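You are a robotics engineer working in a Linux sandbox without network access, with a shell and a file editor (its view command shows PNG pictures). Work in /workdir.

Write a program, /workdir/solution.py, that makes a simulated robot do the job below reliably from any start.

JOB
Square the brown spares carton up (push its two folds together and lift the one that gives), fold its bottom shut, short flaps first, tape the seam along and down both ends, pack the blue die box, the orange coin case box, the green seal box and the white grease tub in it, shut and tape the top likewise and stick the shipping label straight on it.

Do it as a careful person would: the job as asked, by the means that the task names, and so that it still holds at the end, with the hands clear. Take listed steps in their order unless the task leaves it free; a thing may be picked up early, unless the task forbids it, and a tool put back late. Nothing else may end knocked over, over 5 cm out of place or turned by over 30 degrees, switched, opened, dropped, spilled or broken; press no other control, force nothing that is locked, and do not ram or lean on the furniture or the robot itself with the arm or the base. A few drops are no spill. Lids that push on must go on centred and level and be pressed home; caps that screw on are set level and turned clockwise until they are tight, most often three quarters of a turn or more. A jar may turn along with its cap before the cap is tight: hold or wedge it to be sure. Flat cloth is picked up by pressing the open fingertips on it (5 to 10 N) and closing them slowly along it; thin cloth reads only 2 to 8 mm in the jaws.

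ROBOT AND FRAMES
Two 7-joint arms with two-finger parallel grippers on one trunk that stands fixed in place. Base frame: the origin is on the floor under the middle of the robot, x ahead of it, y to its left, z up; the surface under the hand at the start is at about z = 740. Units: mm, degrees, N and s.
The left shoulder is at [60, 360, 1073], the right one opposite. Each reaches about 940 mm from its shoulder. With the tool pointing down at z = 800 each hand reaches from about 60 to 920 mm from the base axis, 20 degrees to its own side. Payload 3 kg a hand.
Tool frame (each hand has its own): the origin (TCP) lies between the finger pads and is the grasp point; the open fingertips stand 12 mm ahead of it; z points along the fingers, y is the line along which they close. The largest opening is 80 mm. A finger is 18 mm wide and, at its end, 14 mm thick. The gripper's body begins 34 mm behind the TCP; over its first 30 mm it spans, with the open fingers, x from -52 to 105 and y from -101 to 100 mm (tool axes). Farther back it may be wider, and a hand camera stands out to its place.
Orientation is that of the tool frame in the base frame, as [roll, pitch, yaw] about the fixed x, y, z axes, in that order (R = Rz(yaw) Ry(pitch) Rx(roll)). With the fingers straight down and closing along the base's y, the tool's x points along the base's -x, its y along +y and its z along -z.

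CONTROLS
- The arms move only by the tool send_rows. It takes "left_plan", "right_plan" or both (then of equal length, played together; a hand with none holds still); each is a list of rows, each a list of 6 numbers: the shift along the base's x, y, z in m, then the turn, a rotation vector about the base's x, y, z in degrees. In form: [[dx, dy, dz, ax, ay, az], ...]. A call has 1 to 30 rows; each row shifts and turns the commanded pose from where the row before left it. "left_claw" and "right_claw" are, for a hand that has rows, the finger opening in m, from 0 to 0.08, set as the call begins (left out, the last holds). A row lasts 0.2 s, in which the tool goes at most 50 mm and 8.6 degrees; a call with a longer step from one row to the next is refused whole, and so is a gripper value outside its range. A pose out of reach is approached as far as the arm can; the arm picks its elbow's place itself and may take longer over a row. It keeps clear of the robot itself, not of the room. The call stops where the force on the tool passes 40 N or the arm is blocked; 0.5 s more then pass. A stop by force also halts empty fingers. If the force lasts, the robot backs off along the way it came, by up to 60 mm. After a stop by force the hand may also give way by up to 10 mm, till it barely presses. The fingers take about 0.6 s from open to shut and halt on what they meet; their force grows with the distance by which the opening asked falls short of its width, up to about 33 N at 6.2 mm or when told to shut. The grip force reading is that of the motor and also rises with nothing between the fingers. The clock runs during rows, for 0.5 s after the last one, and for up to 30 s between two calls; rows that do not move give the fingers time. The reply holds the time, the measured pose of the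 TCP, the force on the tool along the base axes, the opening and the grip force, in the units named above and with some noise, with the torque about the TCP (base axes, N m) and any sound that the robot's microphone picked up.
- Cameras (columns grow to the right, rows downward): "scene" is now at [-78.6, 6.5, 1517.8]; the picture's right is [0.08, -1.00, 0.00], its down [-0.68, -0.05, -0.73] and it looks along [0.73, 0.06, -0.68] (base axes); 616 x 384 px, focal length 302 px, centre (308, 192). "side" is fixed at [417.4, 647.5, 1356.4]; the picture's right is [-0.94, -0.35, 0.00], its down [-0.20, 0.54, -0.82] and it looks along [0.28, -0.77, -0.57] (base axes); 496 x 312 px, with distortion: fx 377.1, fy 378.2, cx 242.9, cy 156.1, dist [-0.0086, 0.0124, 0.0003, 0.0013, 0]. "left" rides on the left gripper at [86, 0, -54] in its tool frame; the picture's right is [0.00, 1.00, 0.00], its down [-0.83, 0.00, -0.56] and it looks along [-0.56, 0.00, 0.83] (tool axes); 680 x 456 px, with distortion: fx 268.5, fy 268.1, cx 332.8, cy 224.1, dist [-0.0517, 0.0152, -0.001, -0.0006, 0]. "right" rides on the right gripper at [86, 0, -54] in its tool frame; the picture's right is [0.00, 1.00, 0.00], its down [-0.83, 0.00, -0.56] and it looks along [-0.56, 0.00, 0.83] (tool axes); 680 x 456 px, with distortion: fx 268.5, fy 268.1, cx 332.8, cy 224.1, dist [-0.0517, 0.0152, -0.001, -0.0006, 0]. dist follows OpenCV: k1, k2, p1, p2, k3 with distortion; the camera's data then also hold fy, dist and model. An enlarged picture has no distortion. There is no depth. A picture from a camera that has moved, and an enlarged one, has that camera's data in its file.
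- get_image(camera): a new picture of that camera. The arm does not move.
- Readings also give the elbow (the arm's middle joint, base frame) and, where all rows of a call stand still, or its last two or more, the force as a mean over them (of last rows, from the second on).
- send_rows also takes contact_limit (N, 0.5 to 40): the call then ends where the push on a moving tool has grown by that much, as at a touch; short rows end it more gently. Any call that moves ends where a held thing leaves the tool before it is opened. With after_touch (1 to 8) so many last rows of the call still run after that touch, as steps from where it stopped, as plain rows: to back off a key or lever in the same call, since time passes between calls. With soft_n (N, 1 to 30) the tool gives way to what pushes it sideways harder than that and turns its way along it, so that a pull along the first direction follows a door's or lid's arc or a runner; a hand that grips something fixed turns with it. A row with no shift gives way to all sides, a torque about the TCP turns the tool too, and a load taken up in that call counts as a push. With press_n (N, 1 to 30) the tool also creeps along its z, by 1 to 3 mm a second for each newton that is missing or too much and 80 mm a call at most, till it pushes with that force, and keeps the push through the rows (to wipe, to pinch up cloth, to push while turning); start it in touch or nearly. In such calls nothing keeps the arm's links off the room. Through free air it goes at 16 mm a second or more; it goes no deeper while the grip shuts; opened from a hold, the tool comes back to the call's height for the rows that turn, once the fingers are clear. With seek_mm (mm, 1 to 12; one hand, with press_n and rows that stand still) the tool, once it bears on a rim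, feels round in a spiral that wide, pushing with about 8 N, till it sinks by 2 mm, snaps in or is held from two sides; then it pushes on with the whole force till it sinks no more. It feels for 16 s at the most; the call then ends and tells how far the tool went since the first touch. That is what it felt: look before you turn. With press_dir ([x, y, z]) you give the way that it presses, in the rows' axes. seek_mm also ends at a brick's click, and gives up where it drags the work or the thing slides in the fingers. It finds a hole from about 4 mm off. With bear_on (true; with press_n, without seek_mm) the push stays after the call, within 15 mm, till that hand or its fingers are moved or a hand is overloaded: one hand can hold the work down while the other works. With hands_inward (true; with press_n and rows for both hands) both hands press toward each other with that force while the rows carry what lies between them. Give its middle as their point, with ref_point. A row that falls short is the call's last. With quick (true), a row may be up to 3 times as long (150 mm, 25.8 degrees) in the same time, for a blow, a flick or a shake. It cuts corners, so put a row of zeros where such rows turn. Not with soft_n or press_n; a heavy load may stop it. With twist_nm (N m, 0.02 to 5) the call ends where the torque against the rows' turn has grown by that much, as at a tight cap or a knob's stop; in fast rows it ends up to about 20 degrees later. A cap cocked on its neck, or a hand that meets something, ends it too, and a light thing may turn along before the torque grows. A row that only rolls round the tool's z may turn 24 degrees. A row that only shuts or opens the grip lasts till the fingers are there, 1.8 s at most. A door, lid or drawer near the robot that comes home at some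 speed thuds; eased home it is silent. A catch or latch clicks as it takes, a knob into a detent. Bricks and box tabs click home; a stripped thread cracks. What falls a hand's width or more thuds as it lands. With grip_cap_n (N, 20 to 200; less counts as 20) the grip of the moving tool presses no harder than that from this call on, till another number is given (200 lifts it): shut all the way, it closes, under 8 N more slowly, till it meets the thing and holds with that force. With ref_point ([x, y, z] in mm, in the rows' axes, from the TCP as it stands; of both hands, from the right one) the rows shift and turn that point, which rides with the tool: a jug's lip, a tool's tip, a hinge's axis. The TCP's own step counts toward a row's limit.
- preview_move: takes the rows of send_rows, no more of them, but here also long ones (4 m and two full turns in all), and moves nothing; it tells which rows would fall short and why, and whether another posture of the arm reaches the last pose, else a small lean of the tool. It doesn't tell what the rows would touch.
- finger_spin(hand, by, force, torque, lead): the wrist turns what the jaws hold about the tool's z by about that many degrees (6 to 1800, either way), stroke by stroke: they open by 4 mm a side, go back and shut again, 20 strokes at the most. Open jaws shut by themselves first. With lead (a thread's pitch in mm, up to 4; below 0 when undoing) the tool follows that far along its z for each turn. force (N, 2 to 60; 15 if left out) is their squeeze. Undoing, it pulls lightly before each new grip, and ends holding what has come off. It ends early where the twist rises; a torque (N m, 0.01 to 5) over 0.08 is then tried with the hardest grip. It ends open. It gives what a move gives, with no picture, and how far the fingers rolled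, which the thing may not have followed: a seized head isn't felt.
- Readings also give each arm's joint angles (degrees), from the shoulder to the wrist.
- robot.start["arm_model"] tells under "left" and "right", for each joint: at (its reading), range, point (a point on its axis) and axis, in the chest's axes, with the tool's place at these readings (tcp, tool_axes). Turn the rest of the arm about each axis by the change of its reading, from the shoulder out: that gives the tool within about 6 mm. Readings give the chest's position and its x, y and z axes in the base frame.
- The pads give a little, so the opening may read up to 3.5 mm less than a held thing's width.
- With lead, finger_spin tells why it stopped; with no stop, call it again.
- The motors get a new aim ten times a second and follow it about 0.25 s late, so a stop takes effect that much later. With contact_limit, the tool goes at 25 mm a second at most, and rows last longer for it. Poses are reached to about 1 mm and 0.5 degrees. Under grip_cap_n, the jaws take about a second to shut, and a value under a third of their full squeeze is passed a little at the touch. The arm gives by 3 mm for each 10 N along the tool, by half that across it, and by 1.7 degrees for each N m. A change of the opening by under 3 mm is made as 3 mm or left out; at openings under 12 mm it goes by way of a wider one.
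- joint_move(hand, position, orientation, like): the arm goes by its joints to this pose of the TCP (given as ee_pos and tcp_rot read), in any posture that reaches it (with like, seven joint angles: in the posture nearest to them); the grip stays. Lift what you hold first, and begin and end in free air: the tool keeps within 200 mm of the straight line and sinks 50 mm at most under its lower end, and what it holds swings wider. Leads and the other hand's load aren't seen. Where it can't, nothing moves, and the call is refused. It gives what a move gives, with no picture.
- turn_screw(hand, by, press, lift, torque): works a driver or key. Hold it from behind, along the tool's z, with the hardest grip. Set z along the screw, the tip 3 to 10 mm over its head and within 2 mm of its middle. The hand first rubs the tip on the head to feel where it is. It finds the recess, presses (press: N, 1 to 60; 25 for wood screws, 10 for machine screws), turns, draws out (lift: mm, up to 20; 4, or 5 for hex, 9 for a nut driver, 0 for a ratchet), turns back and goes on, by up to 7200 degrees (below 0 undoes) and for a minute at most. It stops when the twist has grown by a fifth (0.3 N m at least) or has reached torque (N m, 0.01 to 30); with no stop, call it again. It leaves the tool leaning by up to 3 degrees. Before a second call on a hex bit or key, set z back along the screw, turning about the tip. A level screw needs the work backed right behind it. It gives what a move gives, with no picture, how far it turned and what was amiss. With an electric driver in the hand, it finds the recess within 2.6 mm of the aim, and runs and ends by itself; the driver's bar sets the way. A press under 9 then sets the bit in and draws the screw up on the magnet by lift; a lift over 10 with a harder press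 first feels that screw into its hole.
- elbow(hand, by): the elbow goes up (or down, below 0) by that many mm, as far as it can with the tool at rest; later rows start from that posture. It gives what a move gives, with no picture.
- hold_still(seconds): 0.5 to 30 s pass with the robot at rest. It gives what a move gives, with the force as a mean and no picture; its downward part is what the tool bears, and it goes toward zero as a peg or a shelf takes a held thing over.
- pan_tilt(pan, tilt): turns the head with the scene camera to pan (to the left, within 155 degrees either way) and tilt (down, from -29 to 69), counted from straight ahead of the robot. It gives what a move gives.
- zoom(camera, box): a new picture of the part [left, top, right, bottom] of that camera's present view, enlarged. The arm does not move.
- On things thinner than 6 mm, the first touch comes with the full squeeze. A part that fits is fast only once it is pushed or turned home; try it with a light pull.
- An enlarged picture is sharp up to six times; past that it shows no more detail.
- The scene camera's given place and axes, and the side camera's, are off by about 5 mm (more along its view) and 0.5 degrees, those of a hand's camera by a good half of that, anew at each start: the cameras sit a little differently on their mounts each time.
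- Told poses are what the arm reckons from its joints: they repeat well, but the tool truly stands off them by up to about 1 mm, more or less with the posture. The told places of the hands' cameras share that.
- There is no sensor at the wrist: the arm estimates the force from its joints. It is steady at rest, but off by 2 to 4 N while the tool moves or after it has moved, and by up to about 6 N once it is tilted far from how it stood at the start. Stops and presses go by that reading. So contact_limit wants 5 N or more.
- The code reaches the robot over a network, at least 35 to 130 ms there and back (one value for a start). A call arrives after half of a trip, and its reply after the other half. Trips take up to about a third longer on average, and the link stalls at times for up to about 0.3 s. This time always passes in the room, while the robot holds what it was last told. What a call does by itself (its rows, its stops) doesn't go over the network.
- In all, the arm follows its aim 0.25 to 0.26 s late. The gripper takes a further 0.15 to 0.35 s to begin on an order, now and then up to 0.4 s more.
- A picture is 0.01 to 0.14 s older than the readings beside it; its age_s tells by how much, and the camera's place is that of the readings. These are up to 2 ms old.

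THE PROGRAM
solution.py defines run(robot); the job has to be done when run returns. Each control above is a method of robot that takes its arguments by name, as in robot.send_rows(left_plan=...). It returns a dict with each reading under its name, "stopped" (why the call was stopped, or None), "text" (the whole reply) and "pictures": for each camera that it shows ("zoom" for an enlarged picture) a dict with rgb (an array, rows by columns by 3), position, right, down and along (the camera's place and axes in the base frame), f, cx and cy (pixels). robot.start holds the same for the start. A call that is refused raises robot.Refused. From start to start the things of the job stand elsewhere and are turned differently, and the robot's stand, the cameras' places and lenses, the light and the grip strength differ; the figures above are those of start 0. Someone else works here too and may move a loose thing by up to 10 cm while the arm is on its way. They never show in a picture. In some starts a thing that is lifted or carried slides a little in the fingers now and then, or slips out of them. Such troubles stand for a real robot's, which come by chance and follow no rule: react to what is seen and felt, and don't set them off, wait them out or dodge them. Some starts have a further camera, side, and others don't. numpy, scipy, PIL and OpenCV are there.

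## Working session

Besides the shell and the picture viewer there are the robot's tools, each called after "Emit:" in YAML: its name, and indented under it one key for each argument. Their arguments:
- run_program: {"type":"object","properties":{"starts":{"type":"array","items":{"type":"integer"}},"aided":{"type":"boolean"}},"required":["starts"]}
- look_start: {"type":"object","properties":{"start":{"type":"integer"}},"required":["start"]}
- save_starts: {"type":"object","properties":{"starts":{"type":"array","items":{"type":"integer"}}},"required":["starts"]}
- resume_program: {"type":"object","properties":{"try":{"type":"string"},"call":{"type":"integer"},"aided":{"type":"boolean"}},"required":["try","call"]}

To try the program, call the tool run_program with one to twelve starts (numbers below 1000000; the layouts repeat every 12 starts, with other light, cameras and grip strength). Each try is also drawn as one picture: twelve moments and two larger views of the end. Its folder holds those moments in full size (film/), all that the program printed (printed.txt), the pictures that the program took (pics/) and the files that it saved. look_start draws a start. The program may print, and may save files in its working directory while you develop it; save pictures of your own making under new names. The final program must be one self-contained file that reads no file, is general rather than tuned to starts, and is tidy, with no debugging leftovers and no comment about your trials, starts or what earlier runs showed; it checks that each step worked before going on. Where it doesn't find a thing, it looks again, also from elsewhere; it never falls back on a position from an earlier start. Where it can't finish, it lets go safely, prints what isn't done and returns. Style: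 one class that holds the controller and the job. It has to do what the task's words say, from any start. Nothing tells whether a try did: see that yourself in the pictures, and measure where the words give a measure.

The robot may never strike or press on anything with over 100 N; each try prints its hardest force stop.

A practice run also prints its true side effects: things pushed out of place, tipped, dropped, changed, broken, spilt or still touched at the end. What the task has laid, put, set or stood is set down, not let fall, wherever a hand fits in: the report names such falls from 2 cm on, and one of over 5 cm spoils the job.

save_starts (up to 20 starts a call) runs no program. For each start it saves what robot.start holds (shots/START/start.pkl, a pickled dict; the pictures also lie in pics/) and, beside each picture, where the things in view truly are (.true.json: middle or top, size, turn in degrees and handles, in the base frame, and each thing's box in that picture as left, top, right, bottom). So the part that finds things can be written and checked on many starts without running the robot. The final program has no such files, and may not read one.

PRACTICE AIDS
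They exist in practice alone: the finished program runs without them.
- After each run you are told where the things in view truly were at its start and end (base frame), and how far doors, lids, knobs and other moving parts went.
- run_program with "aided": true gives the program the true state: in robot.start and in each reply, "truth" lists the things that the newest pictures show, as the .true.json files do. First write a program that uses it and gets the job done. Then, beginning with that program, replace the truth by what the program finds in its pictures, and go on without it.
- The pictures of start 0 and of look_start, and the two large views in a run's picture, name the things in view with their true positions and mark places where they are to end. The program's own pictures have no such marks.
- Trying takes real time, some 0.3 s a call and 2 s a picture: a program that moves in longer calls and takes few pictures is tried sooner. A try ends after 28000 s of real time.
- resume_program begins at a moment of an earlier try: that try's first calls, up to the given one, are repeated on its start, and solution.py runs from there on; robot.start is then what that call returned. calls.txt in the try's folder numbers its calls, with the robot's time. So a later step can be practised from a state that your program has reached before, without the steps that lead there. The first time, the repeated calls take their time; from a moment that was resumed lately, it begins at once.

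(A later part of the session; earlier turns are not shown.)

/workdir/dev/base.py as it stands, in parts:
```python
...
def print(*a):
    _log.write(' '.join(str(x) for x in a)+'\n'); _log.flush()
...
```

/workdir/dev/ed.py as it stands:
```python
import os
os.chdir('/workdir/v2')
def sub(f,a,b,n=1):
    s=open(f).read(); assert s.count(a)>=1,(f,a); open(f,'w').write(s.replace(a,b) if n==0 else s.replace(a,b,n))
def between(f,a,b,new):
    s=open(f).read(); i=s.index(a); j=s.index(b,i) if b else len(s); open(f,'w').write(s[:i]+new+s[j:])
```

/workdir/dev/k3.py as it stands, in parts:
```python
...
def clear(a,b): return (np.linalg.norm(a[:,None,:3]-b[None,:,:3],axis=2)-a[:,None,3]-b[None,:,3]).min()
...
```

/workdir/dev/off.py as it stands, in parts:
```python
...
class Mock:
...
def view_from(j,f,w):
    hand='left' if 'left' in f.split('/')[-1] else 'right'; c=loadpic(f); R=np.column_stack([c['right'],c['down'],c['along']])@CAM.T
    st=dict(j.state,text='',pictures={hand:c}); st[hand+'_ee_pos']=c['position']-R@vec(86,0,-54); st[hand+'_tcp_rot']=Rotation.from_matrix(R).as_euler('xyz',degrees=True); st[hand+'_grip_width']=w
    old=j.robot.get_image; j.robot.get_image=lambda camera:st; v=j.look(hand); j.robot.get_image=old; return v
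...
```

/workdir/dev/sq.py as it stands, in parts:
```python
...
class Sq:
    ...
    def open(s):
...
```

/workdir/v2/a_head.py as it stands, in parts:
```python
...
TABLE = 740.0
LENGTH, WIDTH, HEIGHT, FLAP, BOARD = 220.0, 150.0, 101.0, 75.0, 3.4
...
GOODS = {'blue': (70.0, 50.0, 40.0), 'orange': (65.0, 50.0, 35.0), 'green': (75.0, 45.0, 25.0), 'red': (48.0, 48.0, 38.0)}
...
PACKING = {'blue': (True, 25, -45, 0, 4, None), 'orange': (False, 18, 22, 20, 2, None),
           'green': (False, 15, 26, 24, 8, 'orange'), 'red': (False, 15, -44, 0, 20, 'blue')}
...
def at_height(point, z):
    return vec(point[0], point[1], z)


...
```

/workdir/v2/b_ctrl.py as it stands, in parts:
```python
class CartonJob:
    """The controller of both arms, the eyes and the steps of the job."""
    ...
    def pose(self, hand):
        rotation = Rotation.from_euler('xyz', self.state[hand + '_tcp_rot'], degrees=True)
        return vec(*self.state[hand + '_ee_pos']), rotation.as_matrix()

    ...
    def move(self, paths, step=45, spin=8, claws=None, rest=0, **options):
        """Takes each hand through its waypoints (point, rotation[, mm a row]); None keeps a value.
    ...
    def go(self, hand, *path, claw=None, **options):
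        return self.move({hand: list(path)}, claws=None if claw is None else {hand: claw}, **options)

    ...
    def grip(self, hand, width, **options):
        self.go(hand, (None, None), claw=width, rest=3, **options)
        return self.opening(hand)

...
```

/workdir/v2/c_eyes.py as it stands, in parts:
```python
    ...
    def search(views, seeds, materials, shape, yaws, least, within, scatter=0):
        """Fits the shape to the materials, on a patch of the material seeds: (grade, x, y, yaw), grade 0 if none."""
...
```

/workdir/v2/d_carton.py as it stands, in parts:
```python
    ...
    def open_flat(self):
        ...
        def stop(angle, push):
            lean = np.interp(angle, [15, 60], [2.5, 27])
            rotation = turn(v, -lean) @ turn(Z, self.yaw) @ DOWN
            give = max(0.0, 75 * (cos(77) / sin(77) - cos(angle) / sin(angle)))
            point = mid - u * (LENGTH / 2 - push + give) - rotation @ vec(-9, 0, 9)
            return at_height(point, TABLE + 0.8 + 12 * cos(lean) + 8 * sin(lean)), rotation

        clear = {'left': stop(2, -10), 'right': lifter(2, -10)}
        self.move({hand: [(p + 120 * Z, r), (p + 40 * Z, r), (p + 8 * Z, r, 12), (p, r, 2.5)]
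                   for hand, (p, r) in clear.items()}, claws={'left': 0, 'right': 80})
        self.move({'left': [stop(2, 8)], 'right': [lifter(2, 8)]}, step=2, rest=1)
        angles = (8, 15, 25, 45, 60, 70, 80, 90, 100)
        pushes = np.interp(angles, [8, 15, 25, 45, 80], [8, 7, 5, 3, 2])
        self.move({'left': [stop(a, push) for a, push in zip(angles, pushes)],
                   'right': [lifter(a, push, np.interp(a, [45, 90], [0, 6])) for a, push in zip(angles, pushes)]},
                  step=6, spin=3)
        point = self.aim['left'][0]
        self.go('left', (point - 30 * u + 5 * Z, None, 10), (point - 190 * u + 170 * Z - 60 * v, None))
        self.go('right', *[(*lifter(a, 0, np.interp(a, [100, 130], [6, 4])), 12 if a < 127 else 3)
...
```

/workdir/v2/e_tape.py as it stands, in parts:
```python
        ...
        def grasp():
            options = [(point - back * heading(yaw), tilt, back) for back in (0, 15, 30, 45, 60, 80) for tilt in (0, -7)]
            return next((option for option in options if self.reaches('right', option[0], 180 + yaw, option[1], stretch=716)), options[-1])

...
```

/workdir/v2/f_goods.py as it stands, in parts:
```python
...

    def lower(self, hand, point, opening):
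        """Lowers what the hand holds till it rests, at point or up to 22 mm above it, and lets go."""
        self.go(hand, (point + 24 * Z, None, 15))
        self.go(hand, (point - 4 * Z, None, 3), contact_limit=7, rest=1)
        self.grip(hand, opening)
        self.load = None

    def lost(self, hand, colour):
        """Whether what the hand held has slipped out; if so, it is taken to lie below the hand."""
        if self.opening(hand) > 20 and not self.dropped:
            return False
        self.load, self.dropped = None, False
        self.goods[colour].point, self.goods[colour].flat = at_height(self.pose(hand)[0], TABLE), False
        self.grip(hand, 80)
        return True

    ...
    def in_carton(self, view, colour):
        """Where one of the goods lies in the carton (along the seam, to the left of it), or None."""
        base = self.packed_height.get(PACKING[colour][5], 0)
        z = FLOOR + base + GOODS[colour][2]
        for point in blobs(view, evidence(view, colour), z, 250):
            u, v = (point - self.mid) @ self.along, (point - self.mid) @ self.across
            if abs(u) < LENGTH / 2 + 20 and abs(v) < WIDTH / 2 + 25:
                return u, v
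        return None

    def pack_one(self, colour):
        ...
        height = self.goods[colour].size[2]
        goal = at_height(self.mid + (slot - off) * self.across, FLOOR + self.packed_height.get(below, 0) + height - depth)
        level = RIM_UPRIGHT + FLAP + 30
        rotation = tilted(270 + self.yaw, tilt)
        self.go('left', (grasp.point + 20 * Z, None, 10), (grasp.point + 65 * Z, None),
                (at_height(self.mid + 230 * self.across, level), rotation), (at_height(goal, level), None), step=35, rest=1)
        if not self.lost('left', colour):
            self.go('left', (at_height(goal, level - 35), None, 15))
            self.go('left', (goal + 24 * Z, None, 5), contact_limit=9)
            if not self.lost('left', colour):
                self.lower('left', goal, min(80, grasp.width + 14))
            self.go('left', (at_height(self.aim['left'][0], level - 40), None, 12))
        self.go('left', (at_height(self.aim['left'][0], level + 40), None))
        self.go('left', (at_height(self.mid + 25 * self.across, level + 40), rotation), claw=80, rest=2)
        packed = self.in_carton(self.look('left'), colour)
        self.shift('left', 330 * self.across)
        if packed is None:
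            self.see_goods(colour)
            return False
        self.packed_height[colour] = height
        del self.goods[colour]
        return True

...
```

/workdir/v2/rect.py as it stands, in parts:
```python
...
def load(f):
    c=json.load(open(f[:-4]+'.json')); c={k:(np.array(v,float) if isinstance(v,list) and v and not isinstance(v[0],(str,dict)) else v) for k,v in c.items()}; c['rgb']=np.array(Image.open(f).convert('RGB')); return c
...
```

```bash
cd /workdir; dev/lg 055_start7 6 all | sed -n '1,/== 9/p' | grep -v "^#.* \(rise\|hover\|swing\|home\) .*w80 $" | cut -c1-150 | head -100
```

```text
== 6 turn the carton upright @167 359s
#168 365s carry_betwee l[685  -1 855] w44 r[ 629 -216  854] F[-1  7 -2] w44 
#169 367s carry_betwee l[683 -19 855] e[2.7 5.2 1.4] F[3 6 2] w44 r[ 635 -196  854] e[-1.1 -4.7  0.8] w44 
#171 376s carry_betwee l[670 -20 812] e[1.6 4.8 0.4] F[-2  6  1] w44 r[ 625 -201  812] e[-0.5 -6.2  0.4] F[-2 -4 -3] w44 
#172 379s carry_betwee l[ 687   52 1032] w44 r[ 605 -273 1031] F[-1  5 -2] w44 
  carton [ 642.1 -108.9] -14.3 [ 1.  -0.7 -3. ] grade 0.97 err u -3.8 v 0.8 yaw -0.3
   carton [627.0, -185.0, 792.0] yaw 166.0 tilt 90 176 | bbf=90 fbf=90 lbf=90? rbf=90? lw=88 rw=88
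#177 391s spread_long_ l[654 -57 909] w60 r[ 628 -162  909] w60 
#179 400s spread_long_ l[672  10 826] e[-0.2  0.6  2.9] F[-3  2  7] w60 r[ 613 -229  825] F[-2  2  4] w60 
#180 403s spread_long_ l[671  10 999] w60 r[ 612 -229  999] F[ 1  1 -5] w60 
  carton [ 643.2 -108. ] -14.0 [-72.5 -77.4  -1.6] grade 0.96 err u -2.9 v 1.9 yaw -0.0
   carton [627.0, -185.0, 792.0] yaw 166.0 tilt 90 185 | bbf=90 fbf=90 lbf=90? rbf=90? btf=-73 ftf=-73 lw=88 rw=88
== 7 pack the goods @185 414s
  see blue [635.1 401.8] -14  g 0.96 err [0.1 1.8] 1 
#191 423s pick l[634 403 819] F[-4  1  1] w80 
#192 425s pick l[635 403 777] w80 
#193 427s pick l[634 402 777] F[-4  1  1] w70 
#194 432s pack_one l[ 632 -151  949] w70 
#195 433s pack_one l[ 632 -152  914] w70 
#196 438s pack_one l[ 632 -152  804] w70 
#197 439s lower l[ 632 -152  804] w70 
#198 442s lower l[ 632 -152  783] w70 
#199 444s lower l[ 632 -152  783] w80 
#200 446s pack_one l[ 632 -151  909] w80 
#201 447s pack_one l[ 631 -151  990] w80 
#202 449s pack_one l[648 -83 989] w80 
  in carton blue [ 16.8 -38.6] (array([  0.5, -48.3]), [743.0, 787.0], 3, 0)
#204 452s pack_one l[729 235 990] w80 
  see orange [635.6 320.6] 75  g 1.00 err [-0.4 -0.4] -0 
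#209 458s pick l[631 302 815] w80 
#210 460s pick l[630 302 773] w80 
#211 462s pick l[630 301 773] w50 
#212 466s pack_one l[ 644 -106  949] w50 
#213 467s pack_one l[ 644 -106  914] w50 
#214 473s pack_one l[ 644 -106  800] w50 
#215 473s lower l[ 644 -106  799] w50 
#216 476s lower l[ 643 -106  777] w50 
#217 478s lower l[ 643 -106  777] w64 
#218 481s pack_one l[ 644 -106  910] w64 
#219 482s pack_one l[ 643 -106  989] w64 
#220 484s pack_one l[649 -84 990] w80 
  in carton orange [-113.7   -1.7] (array([-0.7, 22.5]), [743.0, 779.0], 0, -90)
#222 486s pack_one l[729 235 990] w80 
  see green [635.4 562.7] 76  g 1.00 err [ 0.4 -0.3] 1 
#227 492s pick l[630 539 800] w80 
#228 494s pick l[630 540 757] w80 
#229 497s pick l[629 540 757] w43 
#230 502s pack_one l[ 643 -106  950] w43 
#231 503s pack_one l[ 643 -106  915] w43 
#232 508s pack_one l[ 643 -106  820] w43 
#233 508s lower l[ 643 -106  820] w43 
#234 511s lower l[ 644 -106  795] w43 
#235 513s lower l[ 644 -106  795] w59 
#236 516s pack_one l[ 644 -106  909] w59 
#237 517s pack_one l[ 643 -106  990] w59 
#238 518s pack_one l[649 -84 990] w80 
  in carton green [-5.1 17.4] (array([ 0.3, 26.9]), [778.0, 804.0], 0, -90)
#240 520s pack_one l[729 236 990] w80 
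  see red [633.5 476.8] 5  g 0.99 err [ 0.5 -1.2]  
#245 526s pick l[634 476 800] w80 
#246 528s pick l[634 477 758] w80 
#247 531s pick l[634 477 758] w45 
#248 536s pack_one l[ 634 -151  948] w45 
#249 538s pack_one l[ 634 -151  914] w45 
#250 542s pack_one l[ 634 -150  825] w45 
#251 543s lower l[ 634 -150  826] w45 
#252 546s lower l[ 634 -151  804] w45 
#253 547s lower l[ 634 -151  804] w62 
#254 550s pack_one l[ 634 -151  909] w62 
#255 551s pack_one l[ 634 -151  989] w62 
#256 552s pack_one l[649 -84 989] w80 
  in carton red [  4.3 -46.3] (array([  2.2, -42.7]), [783.0, 825.0], 3, -44)
#258 554s pack_one l[730 236 989] w80 
  carton [ 643.7 -105.7] -13.7 [-72.1 -77.8  -1.7] grade 0.97 err u -3.5 v 2.1 yaw 0.3
   carton [628.0, -183.0, 792.0] yaw 166.0 tilt 90 262 | bbf=90 fbf=90 lbf=90? rbf=90? btf=-73 ftf=-73 lw=88 rw=88
== 8 fold the top shut @262 560s
#263 564s fold_short_f l[464 -62 886] w80 r[ 822 -137  913] F[ 1  3 -4] w80 
#265 577s fold_short_f l[510 -73 815] e[ 2.2 -0.1  2.8] w80 r[ 779 -123  826] e[-1.7  1.5  2.3] F[-2  4  1] w80 
#266 580s fold_short_f l[530 -78 964] w80 r[ 758 -120  991] w80 
  carton [ 643.3 -106.3] -13.3 [-72.7 -75.   -1.9] grade 0.91 err u -2.4 v 1.5 yaw -0.3
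   carton [628.0, -183.0, 792.0] yaw 167.0 tilt 90 270 | bbf=90 fbf=90 lbf=90? rbf=90? btf=-73 ftf=-73 ltf=90 rtf=89 lw=88 rw=88
#271 592s fold_long_fl l[695  26 829] w60 r[ 659 -256  829] F[0 6 0] w60 
#272 597s fold_long_fl l[684 -22 904] w60 r[ 670 -208  904] w60 
#273 600s fold_long_fl l[676 -58 897] w60 r[ 679 -172  898] w60 
#274 604s fold_long_fl l[670 -79 864] e[0.5 0.7 3.2] F[-1  4  5] w60 r[ 684 -150  864] e[-0.4 -1.3  3. ] F[ 0 -1  5] w60 
#275 607s fold_long_fl l[684 -21 961] w60 
#276 612s hold_seam l[562 -38 904] w50 
#277 617s hold_seam l[551 -84 861] e[-0.6  1.   4.1] F[-4  6  8] w50 
#278 618s hold_seam r[ 663 -236  952] w60 
== 9 tape the top @278 618s
```

View /workdir/runs/055_start7/film.png

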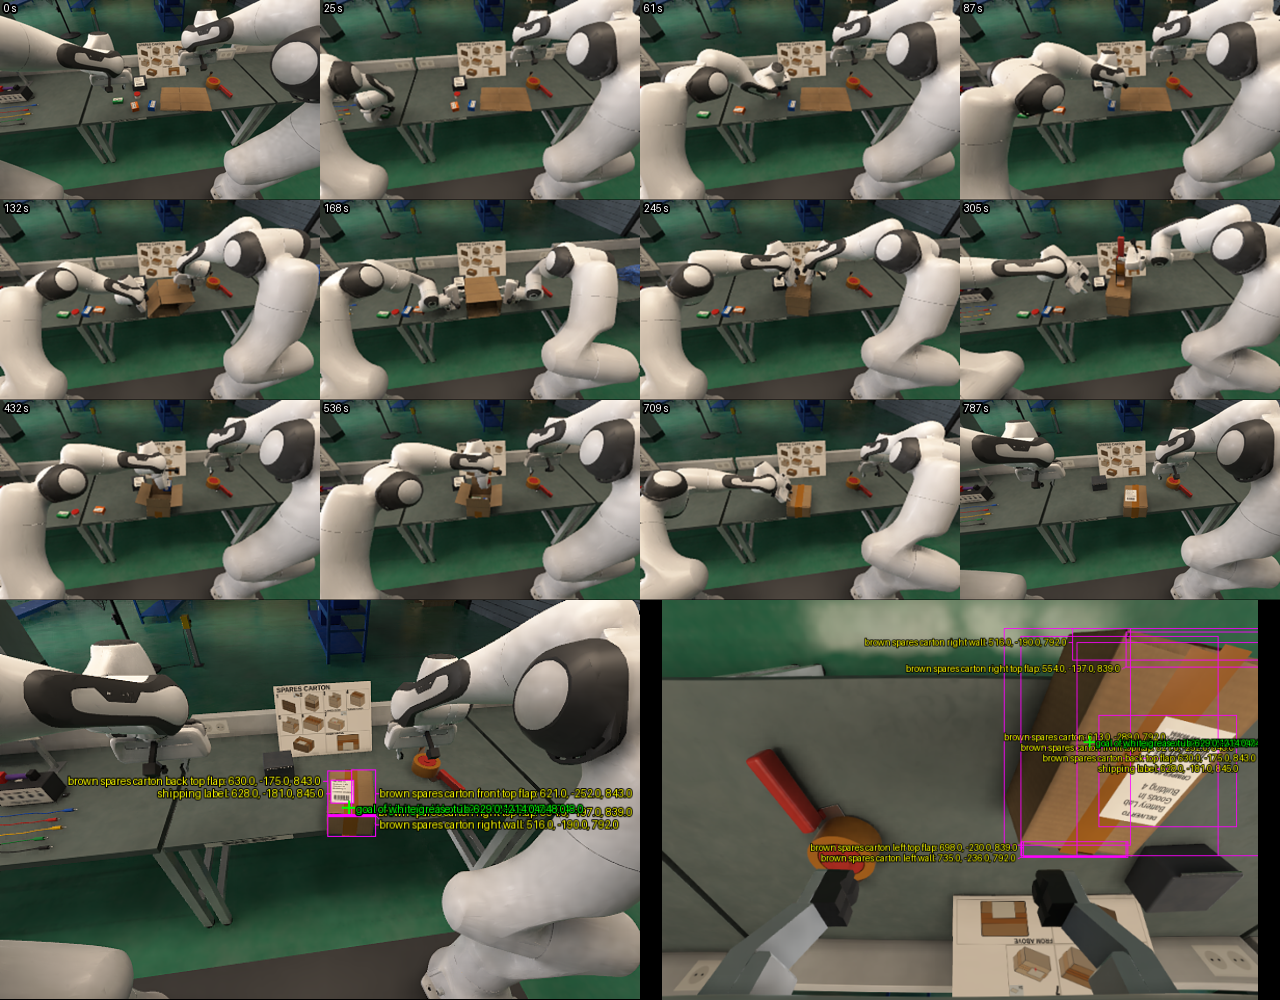

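```bash
cd /workdir; cat > dev/sm <<'E'
#!/usr/bin/env python3
# summary of a batch
import sys,glob,re,numpy as np
for d in sorted(glob.glob(f'/workdir/runs/{sys.argv[1]}_start*'),key=lambda d:int(d.split('start')[1])):
    L=open(d+'/log.txt').read().split('\n'); o=[]; last={}; step=0; grades=[]
    for l in L:
        n=lambda s:[float(x) for x in re.findall(r'-?\d+\.?\d*',s)]
        if l.startswith('== done'): o.append('DONE %.0f'%n(l)[0])
        elif l.startswith('== '): step=int(l.split()[1])
        elif l.startswith('  see ') or l.startswith('  gun ') or l.startswith('  flat ') or l.startswith('  carton ') or l.startswith('  label ['):
            k=l.split()[1] if l.startswith('  see') else l.split()[0]; p=np.array(n(l)[:2])
            if k in last and np.linalg.norm(p-last[k])>18: o.append(f'{step}:{k}>{np.linalg.norm(p-last[k]):.0f}')
            last[k]=p
            g=re.search(r' g ?(\d\.\d+)|grade (\d\.\d+)',l)
            if g and float(g[1] or g[2])<(.75 if k=='gun' else .85): o.append(f'{step}:{k}g{g[1] or g[2]}')
            if 'tilt' in l and k!='carton': o.append(f'{step}:{k}-'+l[l.index('tilt'):])
        elif l.startswith('#'):
            w=l.split()[2]
            if w in('lower','slide_goods') and step==1: last={k:v for k,v in last.items() if k!=cur}
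            if w=='drag_flat': last.pop('flat',0)
            if w in('swing_round','carry_betwee','push_aside'): last.pop('carton',0)
            f=[abs(x) for m in re.findall(r'F\[([^\]]*)\]',l) for x in n(m)]
            if f and max(f)>19: o.append(f'{step}:F{max(f):.0f}@{w}')
        elif l.startswith('  listen') and ' 0 ' in l: o.append(f'{step}:'+l[9:])
        elif l.startswith('  cover'): o.append(f'{step}:c'+('+' if 'True' in l else '-')+'/'.join('%.0f'%x for x in n(l)[:2]))
        elif l.startswith('   !!'): o.append(f"{step}:#{l.split()[1]}"+('OOR' if 'out of reach' in l else 'SLIP' if 'left the tool' in l else l[12:90]))
        elif l.startswith('  label on'): o.append(l[2:].split('(')[0].replace('label on: ','L '))
        elif re.match(r'\w*(Error|Refused)',l) or 'Refused' in l: o.append(f'FAIL@{step} '+l[:110])
        elif l.startswith('  in carton') and 'None (' in l: o.append(l[2:24])
        if l.startswith('  see '): cur=l.split()[1]
    c=[]
    for x in o:
        y=re.sub(r'#\d+','',x)
        if c and c[-1][0]==y: c[-1][2]+=1
        else: c.append([y,x,1])
    print(d.split('start')[1]+':',' '.join(x+(f'x{k}' if k>1 else '') for _,x,k in c)[:600])
E
chmod +x dev/sm; dev/sm 055 | sed 's/[59]:c-[0-9]*//g; s/  */ /g'
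```

```text
0: 1:greeng0.73 7:greeng0.75 9:#369SLIP 9:gun>19 L u -1 v 32 angle 0.5 DONE 883
1: 4:#125OOR x3 FAIL@9 RuntimeError: the tape does not go on
2: 7:green>152 x2 L u -3 v 35 angle 0.7 10:#427OORx2 DONE 938
3: 5:gung0.73 x2 FAIL@5 RuntimeError: the tape does not go on
4: 5:near end 0 Falsex9 FAIL@5 RuntimeError: the tape does not go on
5: 1:orange>59 x3 FAIL@9 RuntimeError: the tape does not go on
6: x3 FAIL@9 RuntimeError: the tape does not go on
7: L u -2 v 32 angle 0.7 10:#349OORx2 DONE 787
8: x2 9:gung0.73 FAIL@9 RuntimeError: the tape does not go on
9: x2 L u -7 v 37 angle 2.8 10:#410OORx2 DONE 920
10: 1:#67OORx49 FAIL@1 RuntimeError: the goods cannot be moved aside
11: 1:#34SLIP 1:orange>114 5:#146SLIP 5:gun>76 5:gung0.74 5:near end 0 Falsex3 5:gun>85 5:far end 0 True 5:near end 0 True 5:#302SLIP 5:gun>33 FAIL@5 RuntimeError: the tape does not go on
```

```bash
cd /workdir; grep -B3 -A8 "see green" runs/055_start2/log.txt | sed -n '/^== 7/,$p;' | head -0; dev/lg 055_start2 7 all | grep -A7 -m1 "in carton orange" | cut -c1-130; dev/lg 055_start2 1 | grep green; echo; dev/lg 055_start5 0 | grep "orange\|==" | head; echo; dev/lg 055_start0 1 | grep green; dev/lg 055_start1 4 all | grep -B2 -A3 '!! 125'; grep -h "red tape gun\|  gun" runs/055_start11/log.txt | head -20
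```

```text
  in carton orange [-4.3 17. ] (array([ 0.3, 23.3]), [743.0, 778.0], 0, 90)
#225 479s pack_one l[725 236 990] w80 
#226 482s swing l[632 554 889] w80 
#227 483s hover l[633 554 842] w80 
  see green [629.9 552.2] 71  g 0.99 err [-1.1 -2.8] -0 
#229 484s hover l[631 552 842] w80 
#230 486s pick l[630 552 799] w73 
#231 488s pick l[630 552 757] w73 
  see green [744.2 -65.7] -52  g 1.00 err [ 0.2 -2.7] 0 
  see green [632.5 554.3] 71  g 1.00 err [ 1.5 -0.7] -0 
  see green [629.9 552.2] 71  g 0.99 err [-1.1 -2.8] -0 
  see green [632.  399.9] 76  g 0.96 err [-1.  -3.1] -0 
  see green [632.  401.2] -104  g 0.88 err [-1.  -1.8] 0 
  in carton green [-4.6 19.6] (array([ 0.1, 28.4]), [778.0, 803.0], 0, 90)

== 0 look round @0 0s
  see orange [786.3 176.7] 43  g 0.91 err [ 1.3 -2.3] -1 
== 1 move the goods aside @11 3s
  see orange [830.1 136.6] 49  g 0.96 err [ 0.1 -2.4] -0 
  see orange [831.7 138. ] 49  g 1.00 err [ 1.7 -1. ] -0 
  see orange [635.1 319.9] -104  g 1.00 err [ 2.1 -0.1] 0 
== 2 square the carton up @71 114s
== 3 stand the carton up @91 170s
== 4 fold the bottom shut @108 213s
== 5 tape the bottom @124 267s

  see green [723.  101.3] -22  g 0.99 err [-1.   1.3] 1 
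  see green [633.8 558.6] -104  g 0.73 err [-1.2 -0.4] 0 
  see green [633.  559.7] 76  g 0.75 err [-2.   0.7] -0 
  in carton green [11.8 21. ] (array([ 2.2, 26.7]), [778.0, 804.0], 0, 89)
  gun [ 777.  -537.5] 34.8 g0.88 err [-3.   0.1] 0.8
  gun [ 774.2 -542.2] 33.8 g0.77 err [-5.9 -4.7] -0.2
  gun [ 709.4 -503. ] 7.1 g0.93 err [-3.3 -0. ] 1.1
  gun [ 704.1 -503.4] 6.5 g0.74 err [-8.6 -0.4] 0.5
  gun [ 781.8 -537.4] 35.1 g0.92
  gun [ 781.3 -537.9] 35.0 g0.91 err [-3.8 -0.3] 1.0
  gun [ 778.9 -541.8] 33.9 g0.88 err [-6.2 -4.2] -0.1
  gun [ 778.7 -536.9] 35.7 g0.92 err [-4.4 -0.4] 1.7
  gun [ 778.6 -536.6] 35.6 g0.92 err [-4.4 -0.1] 1.6
  gun [ 776.4 -541. ] 34.3 g0.81 err [-6.6 -4.4] 0.3
  gun [ 784.9 -572.5] 28.2 g0.92 err [-2.7  0.2] 1.2sed: read error on /workdir/runs/055_start1: Is a directory
```

```bash
cd /workdir/v2; python3 - <<'E'
exec(open('/workdir/dev/ed.py').read())
between('f_goods.py',"    def lower(self","    def lost",'''    def lower(self, hand, point, opening):
        """Lowers what the hand holds till it rests, at point or on something above it, and lets go."""
        for limit in (7, 11):
            slow = at_height(point, min(point[2] + 16, self.aim[hand][0][2]))
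            self.go(hand, (slow, None, 5), (point - 4 * Z, None, 3), contact_limit=limit, rest=1)
            if self.dropped or self.pose(hand)[0][2] < point[2] + 12:
                break
        self.grip(hand, opening)
        self.load = None

''')
sub('f_goods.py',"""            self.go('left', (goal + 24 * Z, None, 5), contact_limit=9)
            if not self.lost('left', colour):
                self.lower('left', goal, min(80, grasp.width + 14))
""","""            self.goods[colour].point = at_height(goal, TABLE)
            self.lower('left', goal, min(80, grasp.width + 14))
""")
sub('f_goods.py',"if abs(u) < LENGTH / 2 + 20 and abs(v) < WIDTH / 2 + 25:","if abs(u) < LENGTH / 2 - 10 and abs(v) < WIDTH / 2:")
sub('f_goods.py',"self.packed_height[colour] = height\n","self.packed_height[colour] = height if np.hypot(packed[0], packed[1] - slot) < 35 else 0\n")
sub('d_carton.py',"""        self.move({hand: [(p + 120 * Z, r), (p + 40 * Z, r), (p + 8 * Z, r, 12), (p, r, 2.5)]
                   for hand, (p, r) in clear.items()}, claws={'left': 0, 'right': 80})
""","""        if not self.move({hand: [(p + 120 * Z, r), (p + 40 * Z, r), (p + 16 * Z, r, 12), (p, r, 2.5)]
                          for hand, (p, r) in clear.items()}, claws={'left': 0, 'right': 80}):
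            return
""")
E
cd ..; python3 dev/dry.py 2>&1 | tail -2; cat > dev/t12.py <<'E'
exec(open('/workdir/dev/off.py').read())
for run in ('055_start7','055_start0','055_start9'):
  P=f'/workdir/runs/{run}/'; j=CartonJob(Mock(0)); vars(j).update(pickle.load(open(P+'cp7.pkl','rb')))
  fs=[f for f in sorted(glob.glob(P+'pics/*_left.png')) if abs(json.load(open(f[:-4]+'.json'))['position'][2]-1065)<8 and json.load(open(f[:-4]+'.json'))['position'][1]<-120]
  for f,c in zip(fs,PACKING):
    v=view_from(j,f,80); print(run,c,[np.round(j.in_carton(v,k) or [0]) for k in PACKING]); j.packed_height[c]=GOODS[c][2]
E
python3 dev/t12.py; v2/go
```

```text
tape the top 179
stick the label on 200
055_start7 blue [array([ 14., -32.]), array([ 5., 17.]), array([0]), array([0])]
055_start7 orange [array([ 15., -37.]), array([0]), array([-6., 26.]), array([0])]
055_start7 green [array([0]), array([0]), array([-4., 17.]), array([  4., -46.])]
055_start0 blue [array([ 13., -36.]), array([ 5., 19.]), array([0]), array([0])]
055_start0 orange [array([ 13., -35.]), array([0]), array([13., 30.]), array([0])]
055_start0 green [array([0]), array([ -1., -13.]), array([12., 20.]), array([  2., -45.])]
055_start9 blue [array([ 10., -29.]), array([-7., 19.]), array([0]), array([0])]
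055_start9 orange [array([ 11., -28.]), array([0]), array([-7., 27.]), array([0])]
055_start9 green [array([0]), array([0]), array([-6., 19.]), array([  1., -47.])]
```

Emit:
run_program:
  starts: [12,13,14,15,16,17,18,19,20,21,22,23]
  aided: true

```text
start 12: the program ran to its end; ended at 763 s after 338 calls; force stops 0; side effects: sp label is still touched; picture: runs/056_start12/film.png
truly, at the start (base frame, mm): brown spares carton middle [731.0, -161.0, 742.0], turned -105.0 degrees; blue die box middle [618.0, 131.0, 760.0], turned -73.0 degrees; brown spares carton inside top [688.0, -149.0, 818.0], turned -105.0 degrees; orange coin case box middle [624.0, 32.0, 757.0], turned -41.0 degrees; green seal box middle [724.0, 100.0, 752.0], turned -23.0 degrees; white grease tub middle [645.0, 223.0, 759.0], turned 169.0 degrees; shipping label middle [839.0, 260.0, 815.0], turned -95.0 degrees; brown spares carton back bottom flap middle [607.0, -283.0, 751.0], turned to 0.0 degrees (shut 90.0, open 0.0); brown spares carton right bottom flap middle [602.0, -318.0, 744.0], turned to -0.0 degrees (shut 90.0, open 0.0); brown spares carton front bottom flap middle [645.0, -138.0, 742.0], turned to 0.0 degrees (shut 90.0, open 0.0); brown spares carton left bottom flap middle [658.0, -105.0, 748.0], turned to 0.0 degrees (shut 90.0, open 0.0); brown spares carton back wall middle [693.0, -306.0, 751.0], turned to 178.0 degrees (shut 90.0, open 0.0); brown spares carton left wall middle [740.0, -127.0, 748.0], turned to 2.0 degrees (shut 90.0, open 0.0); brown spares carton back top flap middle [779.0, -328.0, 751.0], turned to 0.0 degrees (shut 90.0, open 0.0)
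truly, at the end (base frame, mm): brown spares carton middle [637.0, -184.0, 792.0], turned 168.0 degrees; blue die box middle [643.0, -153.0, 765.0], turned -13.0 degrees; brown spares carton inside top [653.0, -109.0, 748.0], turned 168.0 degrees; orange coin case box middle [654.0, -87.0, 761.0], turned -102.0 degrees; green seal box middle [655.0, -83.0, 791.0], turned -102.0 degrees; white grease tub middle [642.0, -153.0, 804.0], turned 171.0 degrees; shipping label middle [698.0, 151.0, 1000.0], turned 0.0 degrees; brown spares carton front top flap middle [645.0, -146.0, 843.0], turned to 90.2 degrees (shut 90.0, open 0.0); brown spares carton left top flap middle [722.0, -125.0, 838.0], turned to 91.4 degrees (shut 90.0, open 0.0); brown spares carton right top flap middle [578.0, -91.0, 839.0], turned to 89.9 degrees (shut 90.0, open 0.0); brown spares carton back top flap middle [655.0, -70.0, 843.0], turned to 90.1 degrees (shut 90.0, open 0.0); brown spares carton left wall middle [759.0, -131.0, 792.0], turned to 87.5 degrees (shut 90.0, open 0.0); brown spares carton front bottom flap middle [645.0, -146.0, 742.0], turned to 90.0 degrees (shut 90.0, open 0.0); brown spares carton right wall middle [540.0, -84.0, 792.0], turned to 87.5 degrees (shut 90.0, open 0.0); brown spares carton left bottom flap middle [722.0, -125.0, 745.0], turned to 89.7 degrees (shut 90.0, open 0.0); brown spares carton back wall middle [663.0, -32.0, 792.0], turned to 92.5 degrees (shut 90.0, open 0.0)
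truly, parts that move: brown spares carton back bottom flap turns from 90 (shut) to 0 (open) degrees: 0 at the start, 0 to 90.3 on the way, 90 at the end; brown spares carton right bottom flap turns from 90 (shut) to 0 (open) degrees: -0 at the start, -0 to 159.9 on the way, 89.7 at the end; brown spares carton front bottom flap turns from 90 (shut) to 0 (open) degrees: 0 at the start, 0 to 90.3 on the way, 90 at the end; brown spares carton left bottom flap turns from 90 (shut) to 0 (open) degrees: 0 at the start, 0 to 147.5 on the way, 89.7 at the end; brown spares carton back wall turns from 90 (shut) to 0 (open) degrees: 178 at the start, 46.2 to 178 on the way, 92.5 at the end; brown spares carton left wall turns from 90 (shut) to 0 (open) degrees: 2 at the start, 2 to 133.8 on the way, 87.5 at the end; brown spares carton back top flap turns from 90 (shut) to 0 (open) degrees: 0 at the start, -127.9 to 90.3 on the way, 90.1 at the end; brown spares carton front top flap turns from 90 (shut) to 0 (open) degrees: 0 at the start, -129.5 to 90.3 on the way, 90.2 at the end

start 13: the program ran to its end; ended at 859 s after 366 calls; force stops 0; side effects: none; picture: runs/056_start13/film.png
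truly, at the start (base frame, mm): brown spares carton middle [779.0, -288.0, 742.0], turned -108.0 degrees; blue die box middle [766.0, -56.0, 760.0], turned -111.0 degrees; brown spares carton inside top [737.0, -274.0, 818.0], turned -108.0 degrees; orange coin case box middle [800.0, 133.0, 757.0], turned 7.0 degrees; green seal box middle [689.0, 45.0, 752.0], turned 58.0 degrees; white grease tub middle [849.0, -109.0, 759.0], turned 0.0 degrees; shipping label middle [891.0, 54.0, 815.0], turned -94.0 degrees; brown spares carton back bottom flap middle [648.0, -402.0, 751.0], turned to 0.0 degrees (shut 90.0, open 0.0); brown spares carton right bottom flap middle [641.0, -437.0, 744.0], turned to -0.0 degrees (shut 90.0, open 0.0); brown spares carton back wall middle [732.0, -430.0, 751.0], turned to 178.0 degrees (shut 90.0, open 0.0); brown spares carton right wall middle [721.0, -464.0, 744.0], turned to 2.0 degrees (shut 90.0, open 0.0); brown spares carton front bottom flap middle [695.0, -260.0, 742.0], turned to 0.0 degrees (shut 90.0, open 0.0); brown spares carton left bottom flap middle [710.0, -228.0, 748.0], turned to 0.0 degrees (shut 90.0, open 0.0); brown spares carton left wall middle [790.0, -255.0, 748.0], turned to 2.0 degrees (shut 90.0, open 0.0); brown spares carton back top flap middle [817.0, -458.0, 751.0], turned to 0.0 degrees (shut 90.0, open 0.0); brown spares carton right top flap middle [802.0, -490.0, 744.0], turned to -0.0 degrees (shut 90.0, open 0.0)
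truly, at the end (base frame, mm): brown spares carton middle [663.0, -287.0, 792.0], turned 168.0 degrees; blue die box middle [669.0, -257.0, 765.0], turned -12.0 degrees; brown spares carton inside top [679.0, -212.0, 748.0], turned 168.0 degrees; orange coin case box middle [679.0, -193.0, 761.0], turned 78.0 degrees; green seal box middle [681.0, -189.0, 791.0], turned 78.0 degrees; white grease tub middle [667.0, -257.0, 804.0], turned -102.0 degrees; shipping label middle [680.0, -175.0, 845.0], turned -101.0 degrees; brown spares carton front top flap middle [671.0, -250.0, 843.0], turned to 90.2 degrees (shut 90.0, open 0.0); brown spares carton right top flap middle [604.0, -194.0, 839.0], turned to 89.9 degrees (shut 90.0, open 0.0); brown spares carton right wall middle [566.0, -188.0, 792.0], turned to 87.4 degrees (shut 90.0, open 0.0); brown spares carton left top flap middle [747.0, -228.0, 839.0], turned to 89.9 degrees (shut 90.0, open 0.0); brown spares carton back top flap middle [680.0, -173.0, 843.0], turned to 90.1 degrees (shut 90.0, open 0.0); brown spares carton front bottom flap middle [671.0, -249.0, 742.0], turned to 89.9 degrees (shut 90.0, open 0.0)
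truly, parts that move: brown spares carton back bottom flap turns from 90 (shut) to 0 (open) degrees: 0 at the start, -0.4 to 90.3 on the way, 90 at the end; brown spares carton right bottom flap turns from 90 (shut) to 0 (open) degrees: -0 at the start, -0 to 159.1 on the way, 89.7 at the end; brown spares carton back wall turns from 90 (shut) to 0 (open) degrees: 178 at the start, 45.9 to 178 on the way, 92.6 at the end; brown spares carton right wall turns from 90 (shut) to 0 (open) degrees: 2 at the start, 2 to 134.1 on the way, 87.4 at the end; brown spares carton front bottom flap turns from 90 (shut) to 0 (open) degrees: 0 at the start, 0 to 90.3 on the way, 89.9 at the end; brown spares carton left bottom flap turns from 90 (shut) to 0 (open) degrees: 0 at the start, 0 to 150.5 on the way, 89.7 at the end; brown spares carton left wall turns from 90 (shut) to 0 (open) degrees: 2 at the start, 2 to 134.1 on the way, 87.4 at the end; brown spares carton back top flap turns from 90 (shut) to 0 (open) degrees: 0 at the start, -129.1 to 90.3 on the way, 90.1 at the end

start 14: the program ran to its end; ended at 834 s after 359 calls; force stops 0; side effects: none; picture: runs/056_start14/film.png
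truly, at the start (base frame, mm): brown spares carton middle [744.0, -262.0, 742.0], turned -77.0 degrees; blue die box middle [649.0, 120.0, 760.0], turned 111.0 degrees; brown spares carton inside top [701.0, -272.0, 818.0], turned -77.0 degrees; orange coin case box middle [741.0, 237.0, 757.0], turned 103.0 degrees; green seal box middle [744.0, -63.0, 752.0], turned -52.0 degrees; white grease tub middle [729.0, 45.0, 759.0], turned -98.0 degrees; shipping label middle [870.0, 94.0, 815.0], turned -67.0 degrees; brown spares carton front bottom flap middle [658.0, -282.0, 742.0], turned to 0.0 degrees (shut 90.0, open 0.0); brown spares carton left bottom flap middle [654.0, -247.0, 748.0], turned to 0.0 degrees (shut 90.0, open 0.0); brown spares carton back bottom flap middle [691.0, -428.0, 751.0], turned to 0.0 degrees (shut 90.0, open 0.0); brown spares carton right bottom flap middle [702.0, -461.0, 744.0], turned to -0.0 degrees (shut 90.0, open 0.0); brown spares carton left wall middle [737.0, -228.0, 748.0], turned to 2.0 degrees (shut 90.0, open 0.0); brown spares carton back wall middle [778.0, -408.0, 751.0], turned to 178.0 degrees (shut 90.0, open 0.0); brown spares carton right wall middle [785.0, -443.0, 744.0], turned to 2.0 degrees (shut 90.0, open 0.0); brown spares carton left top flap middle [820.0, -209.0, 748.0], turned to 0.0 degrees (shut 90.0, open 0.0); brown spares carton front top flap middle [831.0, -243.0, 742.0], turned to 0.0 degrees (shut 90.0, open 0.0)
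truly, at the end (base frame, mm): brown spares carton middle [607.0, -287.0, 792.0], turned 166.0 degrees; blue die box middle [614.0, -254.0, 765.0], turned 166.0 degrees; brown spares carton inside top [626.0, -213.0, 748.0], turned 166.0 degrees; orange coin case box middle [627.0, -191.0, 761.0], turned 75.0 degrees; green seal box middle [627.0, -187.0, 791.0], turned 76.0 degrees; white grease tub middle [614.0, -256.0, 804.0], turned -98.0 degrees; shipping label middle [629.0, -178.0, 845.0], turned -105.0 degrees; brown spares carton front top flap middle [616.0, -250.0, 843.0], turned to 90.2 degrees (shut 90.0, open 0.0); brown spares carton right top flap middle [552.0, -192.0, 839.0], turned to 89.9 degrees (shut 90.0, open 0.0); brown spares carton left top flap middle [694.0, -232.0, 839.0], turned to 89.9 degrees (shut 90.0, open 0.0); brown spares carton back top flap middle [630.0, -174.0, 843.0], turned to 90.1 degrees (shut 90.0, open 0.0); brown spares carton right wall middle [515.0, -184.0, 792.0], turned to 87.5 degrees (shut 90.0, open 0.0); brown spares carton front bottom flap middle [616.0, -250.0, 742.0], turned to 89.9 degrees (shut 90.0, open 0.0); brown spares carton left wall middle [731.0, -240.0, 792.0], turned to 87.5 degrees (shut 90.0, open 0.0)
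truly, parts that move: brown spares carton front bottom flap turns from 90 (shut) to 0 (open) degrees: 0 at the start, -0.2 to 90.3 on the way, 89.9 at the end; brown spares carton left bottom flap turns from 90 (shut) to 0 (open) degrees: 0 at the start, 0 to 150.6 on the way, 89.7 at the end; brown spares carton back bottom flap turns from 90 (shut) to 0 (open) degrees: 0 at the start, 0 to 90.3 on the way, 90 at the end; brown spares carton right bottom flap turns from 90 (shut) to 0 (open) degrees: -0 at the start, -0 to 155.7 on the way, 89.7 at the end; brown spares carton left wall turns from 90 (shut) to 0 (open) degrees: 2 at the start, 2 to 133.2 on the way, 87.5 at the end; brown spares carton back wall turns from 90 (shut) to 0 (open) degrees: 178 at the start, 46.8 to 178 on the way, 92.5 at the end; brown spares carton right wall turns from 90 (shut) to 0 (open) degrees: 2 at the start, 2 to 133.2 on the way, 87.5 at the end; brown spares carton left top flap turns from 90 (shut) to 0 (open) degrees: 0 at the start, 0 to 152.7 on the way, 89.9 at the end

start 15: the program ran to its end; ended at 874 s after 372 calls; force stops 0; side effects: none; picture: runs/056_start15/film.png
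truly, at the start (base frame, mm): brown spares carton middle [774.0, -256.0, 742.0], turned -112.0 degrees; blue die box middle [672.0, 71.0, 760.0], turned 82.0 degrees; brown spares carton inside top [732.0, -239.0, 818.0], turned -112.0 degrees; orange coin case box middle [763.0, 204.0, 757.0], turned -12.0 degrees; green seal box middle [591.0, 237.0, 752.0], turned 98.0 degrees; white grease tub middle [649.0, -78.0, 759.0], turned 80.0 degrees; shipping label middle [856.0, -19.0, 815.0], turned -70.0 degrees; brown spares carton back bottom flap middle [636.0, -362.0, 751.0], turned to 0.0 degrees (shut 90.0, open 0.0); brown spares carton right bottom flap middle [627.0, -397.0, 744.0], turned to -0.0 degrees (shut 90.0, open 0.0); brown spares carton front bottom flap middle [691.0, -223.0, 742.0], turned to 0.0 degrees (shut 90.0, open 0.0); brown spares carton left bottom flap middle [708.0, -192.0, 748.0], turned to 0.0 degrees (shut 90.0, open 0.0); brown spares carton back wall middle [719.0, -395.0, 751.0], turned to 178.0 degrees (shut 90.0, open 0.0); brown spares carton right wall middle [706.0, -428.0, 744.0], turned to 2.0 degrees (shut 90.0, open 0.0); brown spares carton left wall middle [787.0, -223.0, 748.0], turned to 2.0 degrees (shut 90.0, open 0.0); label feeder middle [880.0, -10.0, 777.0], turned -70.0 degrees; brown spares carton back top flap middle [801.0, -428.0, 751.0], turned to 0.0 degrees (shut 90.0, open 0.0)
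truly, at the end (base frame, mm): brown spares carton middle [614.0, -289.0, 792.0], turned 168.0 degrees; blue die box middle [619.0, -259.0, 765.0], turned -13.0 degrees; brown spares carton inside top [630.0, -214.0, 748.0], turned 168.0 degrees; orange coin case box middle [629.0, -194.0, 761.0], turned 79.0 degrees; green seal box middle [631.0, -189.0, 791.0], turned 79.0 degrees; white grease tub middle [619.0, -263.0, 804.0], turned -24.0 degrees; shipping label middle [635.0, -179.0, 845.0], turned -100.0 degrees; brown spares carton front top flap middle [622.0, -252.0, 843.0], turned to 90.2 degrees (shut 90.0, open 0.0); brown spares carton right top flap middle [555.0, -197.0, 839.0], turned to 89.9 degrees (shut 90.0, open 0.0); brown spares carton left top flap middle [698.0, -230.0, 839.0], turned to 90.1 degrees (shut 90.0, open 0.0); brown spares carton back top flap middle [631.0, -175.0, 843.0], turned to 90.1 degrees (shut 90.0, open 0.0); brown spares carton right wall middle [517.0, -191.0, 792.0], turned to 87.5 degrees (shut 90.0, open 0.0); brown spares carton front bottom flap middle [622.0, -252.0, 742.0], turned to 89.9 degrees (shut 90.0, open 0.0); brown spares carton left wall middle [736.0, -236.0, 792.0], turned to 87.5 degrees (shut 90.0, open 0.0); brown spares carton right bottom flap middle [555.0, -197.0, 745.0], turned to 89.7 degrees (shut 90.0, open 0.0)
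truly, parts that move: brown spares carton back bottom flap turns from 90 (shut) to 0 (open) degrees: 0 at the start, 0 to 90.3 on the way, 90 at the end; brown spares carton right bottom flap turns from 90 (shut) to 0 (open) degrees: -0 at the start, -0 to 157.7 on the way, 89.7 at the end; brown spares carton front bottom flap turns from 90 (shut) to 0 (open) degrees: 0 at the start, 0 to 90.3 on the way, 89.9 at the end; brown spares carton left bottom flap turns from 90 (shut) to 0 (open) degrees: 0 at the start, 0 to 148.2 on the way, 89.7 at the end; brown spares carton back wall turns from 90 (shut) to 0 (open) degrees: 178 at the start, 46.4 to 178 on the way, 92.5 at the end; brown spares carton right wall turns from 90 (shut) to 0 (open) degrees: 2 at the start, 2 to 133.6 on the way, 87.5 at the end; brown spares carton left wall turns from 90 (shut) to 0 (open) degrees: 2 at the start, 2 to 133.6 on the way, 87.5 at the end; brown spares carton back top flap turns from 90 (shut) to 0 (open) degrees: 0 at the start, -126.8 to 90.3 on the way, 90.1 at the end

start 16: the program ran to its end; ended at 688 s after 306 calls; force stops 0; side effects: none; picture: runs/056_start16/film.png
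truly, at the start (base frame, mm): brown spares carton middle [740.0, -195.0, 742.0], turned -90.0 degrees; blue die box middle [602.0, -34.0, 760.0], turned -86.0 degrees; brown spares carton inside top [695.0, -195.0, 818.0], turned -90.0 degrees; orange coin case box middle [739.0, 206.0, 757.0], turned -27.0 degrees; green seal box middle [602.0, 131.0, 752.0], turned 76.0 degrees; white grease tub middle [848.0, -49.0, 759.0], turned -10.0 degrees; shipping label middle [845.0, 90.0, 815.0], turned -90.0 degrees; brown spares carton back bottom flap middle [651.0, -345.0, 751.0], turned to 0.0 degrees (shut 90.0, open 0.0); brown spares carton right bottom flap middle [655.0, -380.0, 744.0], turned to -0.0 degrees (shut 90.0, open 0.0); brown spares carton front bottom flap middle [651.0, -195.0, 742.0], turned to 0.0 degrees (shut 90.0, open 0.0); brown spares carton back wall middle [740.0, -345.0, 751.0], turned to 178.0 degrees (shut 90.0, open 0.0); brown spares carton left bottom flap middle [655.0, -160.0, 748.0], turned to 0.0 degrees (shut 90.0, open 0.0); brown spares carton left wall middle [740.0, -160.0, 748.0], turned to 2.0 degrees (shut 90.0, open 0.0); brown spares carton back top flap middle [829.0, -345.0, 751.0], turned to 0.0 degrees (shut 90.0, open 0.0); brown spares carton front top flap middle [829.0, -195.0, 742.0], turned to 0.0 degrees (shut 90.0, open 0.0); brown spares carton left top flap middle [825.0, -160.0, 748.0], turned to 0.0 degrees (shut 90.0, open 0.0)
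truly, at the end (base frame, mm): brown spares carton middle [652.0, -184.0, 866.0], turned -10.0 degrees; blue die box middle [614.0, 399.0, 760.0], turned -14.0 degrees; brown spares carton inside top [665.0, -109.0, 911.0], turned -10.0 degrees; orange coin case box middle [634.0, 320.0, 757.0], turned -104.0 degrees; green seal box middle [634.0, 562.0, 752.0], turned 76.0 degrees; white grease tub middle [635.0, 479.0, 759.0], turned -117.0 degrees; shipping label middle [845.0, 90.0, 815.0], turned -90.0 degrees; brown spares carton left bottom flap middle [595.0, -99.0, 913.0], turned to 89.7 degrees (shut 90.0, open 0.0); brown spares carton front bottom flap middle [658.0, -147.0, 917.0], turned to 90.0 degrees (shut 90.0, open 0.0); brown spares carton left wall middle [558.0, -90.0, 866.0], turned to 87.4 degrees (shut 90.0, open 0.0); brown spares carton back bottom flap middle [677.0, -72.0, 917.0], turned to 89.9 degrees (shut 90.0, open 0.0); brown spares carton right bottom flap middle [741.0, -120.0, 912.0], turned to 91.7 degrees (shut 90.0, open 0.0); brown spares carton back wall middle [684.0, -34.0, 866.0], turned to 92.6 degrees (shut 90.0, open 0.0); brown spares carton left top flap middle [558.0, -90.0, 782.0], turned to 0.0 degrees (shut 90.0, open 0.0); brown spares carton front top flap middle [652.0, -183.0, 778.0], turned to 1.5 degrees (shut 90.0, open 0.0); brown spares carton right wall middle [778.0, -128.0, 866.0], turned to 87.4 degrees (shut 90.0, open 0.0)
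truly, parts that move: brown spares carton back bottom flap turns from 90 (shut) to 0 (open) degrees: 0 at the start, 0 to 90.2 on the way, 89.9 at the end; brown spares carton right bottom flap turns from 90 (shut) to 0 (open) degrees: -0 at the start, -0 to 156.8 on the way, 91.7 at the end; brown spares carton front bottom flap turns from 90 (shut) to 0 (open) degrees: 0 at the start, -0.1 to 90.3 on the way, 90 at the end; brown spares carton back wall turns from 90 (shut) to 0 (open) degrees: 178 at the start, 46.2 to 178 on the way, 92.6 at the end; brown spares carton left bottom flap turns from 90 (shut) to 0 (open) degrees: 0 at the start, 0 to 149.5 on the way, 89.7 at the end; brown spares carton left wall turns from 90 (shut) to 0 (open) degrees: 2 at the start, 2 to 133.8 on the way, 87.4 at the end; brown spares carton back top flap turns from 90 (shut) to 0 (open) degrees: 0 at the start, -0.7 to 1.2 on the way, -0.2 at the end; brown spares carton front top flap turns from 90 (shut) to 0 (open) degrees: 0 at the start, -1.4 to 1.9 on the way, 1.5 at the end

start 17: the program ran to its end; ended at 805 s after 347 calls; force stops 0; side effects: none; picture: runs/056_start17/film.png
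truly, at the start (base frame, mm): brown spares carton middle [687.0, -273.0, 742.0], turned -91.0 degrees; blue die box middle [637.0, -22.0, 760.0], turned 30.0 degrees; brown spares carton inside top [643.0, -273.0, 818.0], turned -91.0 degrees; orange coin case box middle [785.0, 179.0, 757.0], turned -135.0 degrees; green seal box middle [742.0, 63.0, 752.0], turned 88.0 degrees; white grease tub middle [761.0, -82.0, 759.0], turned -122.0 degrees; shipping label middle [873.0, -28.0, 815.0], turned -108.0 degrees; brown spares carton left bottom flap middle [603.0, -237.0, 748.0], turned to 0.0 degrees (shut 90.0, open 0.0); brown spares carton front bottom flap middle [599.0, -272.0, 742.0], turned to 0.0 degrees (shut 90.0, open 0.0); brown spares carton back bottom flap middle [597.0, -422.0, 751.0], turned to 0.0 degrees (shut 90.0, open 0.0); brown spares carton left wall middle [688.0, -238.0, 748.0], turned to 2.0 degrees (shut 90.0, open 0.0); brown spares carton right bottom flap middle [601.0, -457.0, 744.0], turned to -0.0 degrees (shut 90.0, open 0.0); brown spares carton back wall middle [686.0, -423.0, 751.0], turned to 178.0 degrees (shut 90.0, open 0.0); brown spares carton right wall middle [685.0, -458.0, 744.0], turned to 2.0 degrees (shut 90.0, open 0.0); brown spares carton left top flap middle [773.0, -239.0, 748.0], turned to 0.0 degrees (shut 90.0, open 0.0); brown spares carton front top flap middle [776.0, -274.0, 742.0], turned to 0.0 degrees (shut 90.0, open 0.0)
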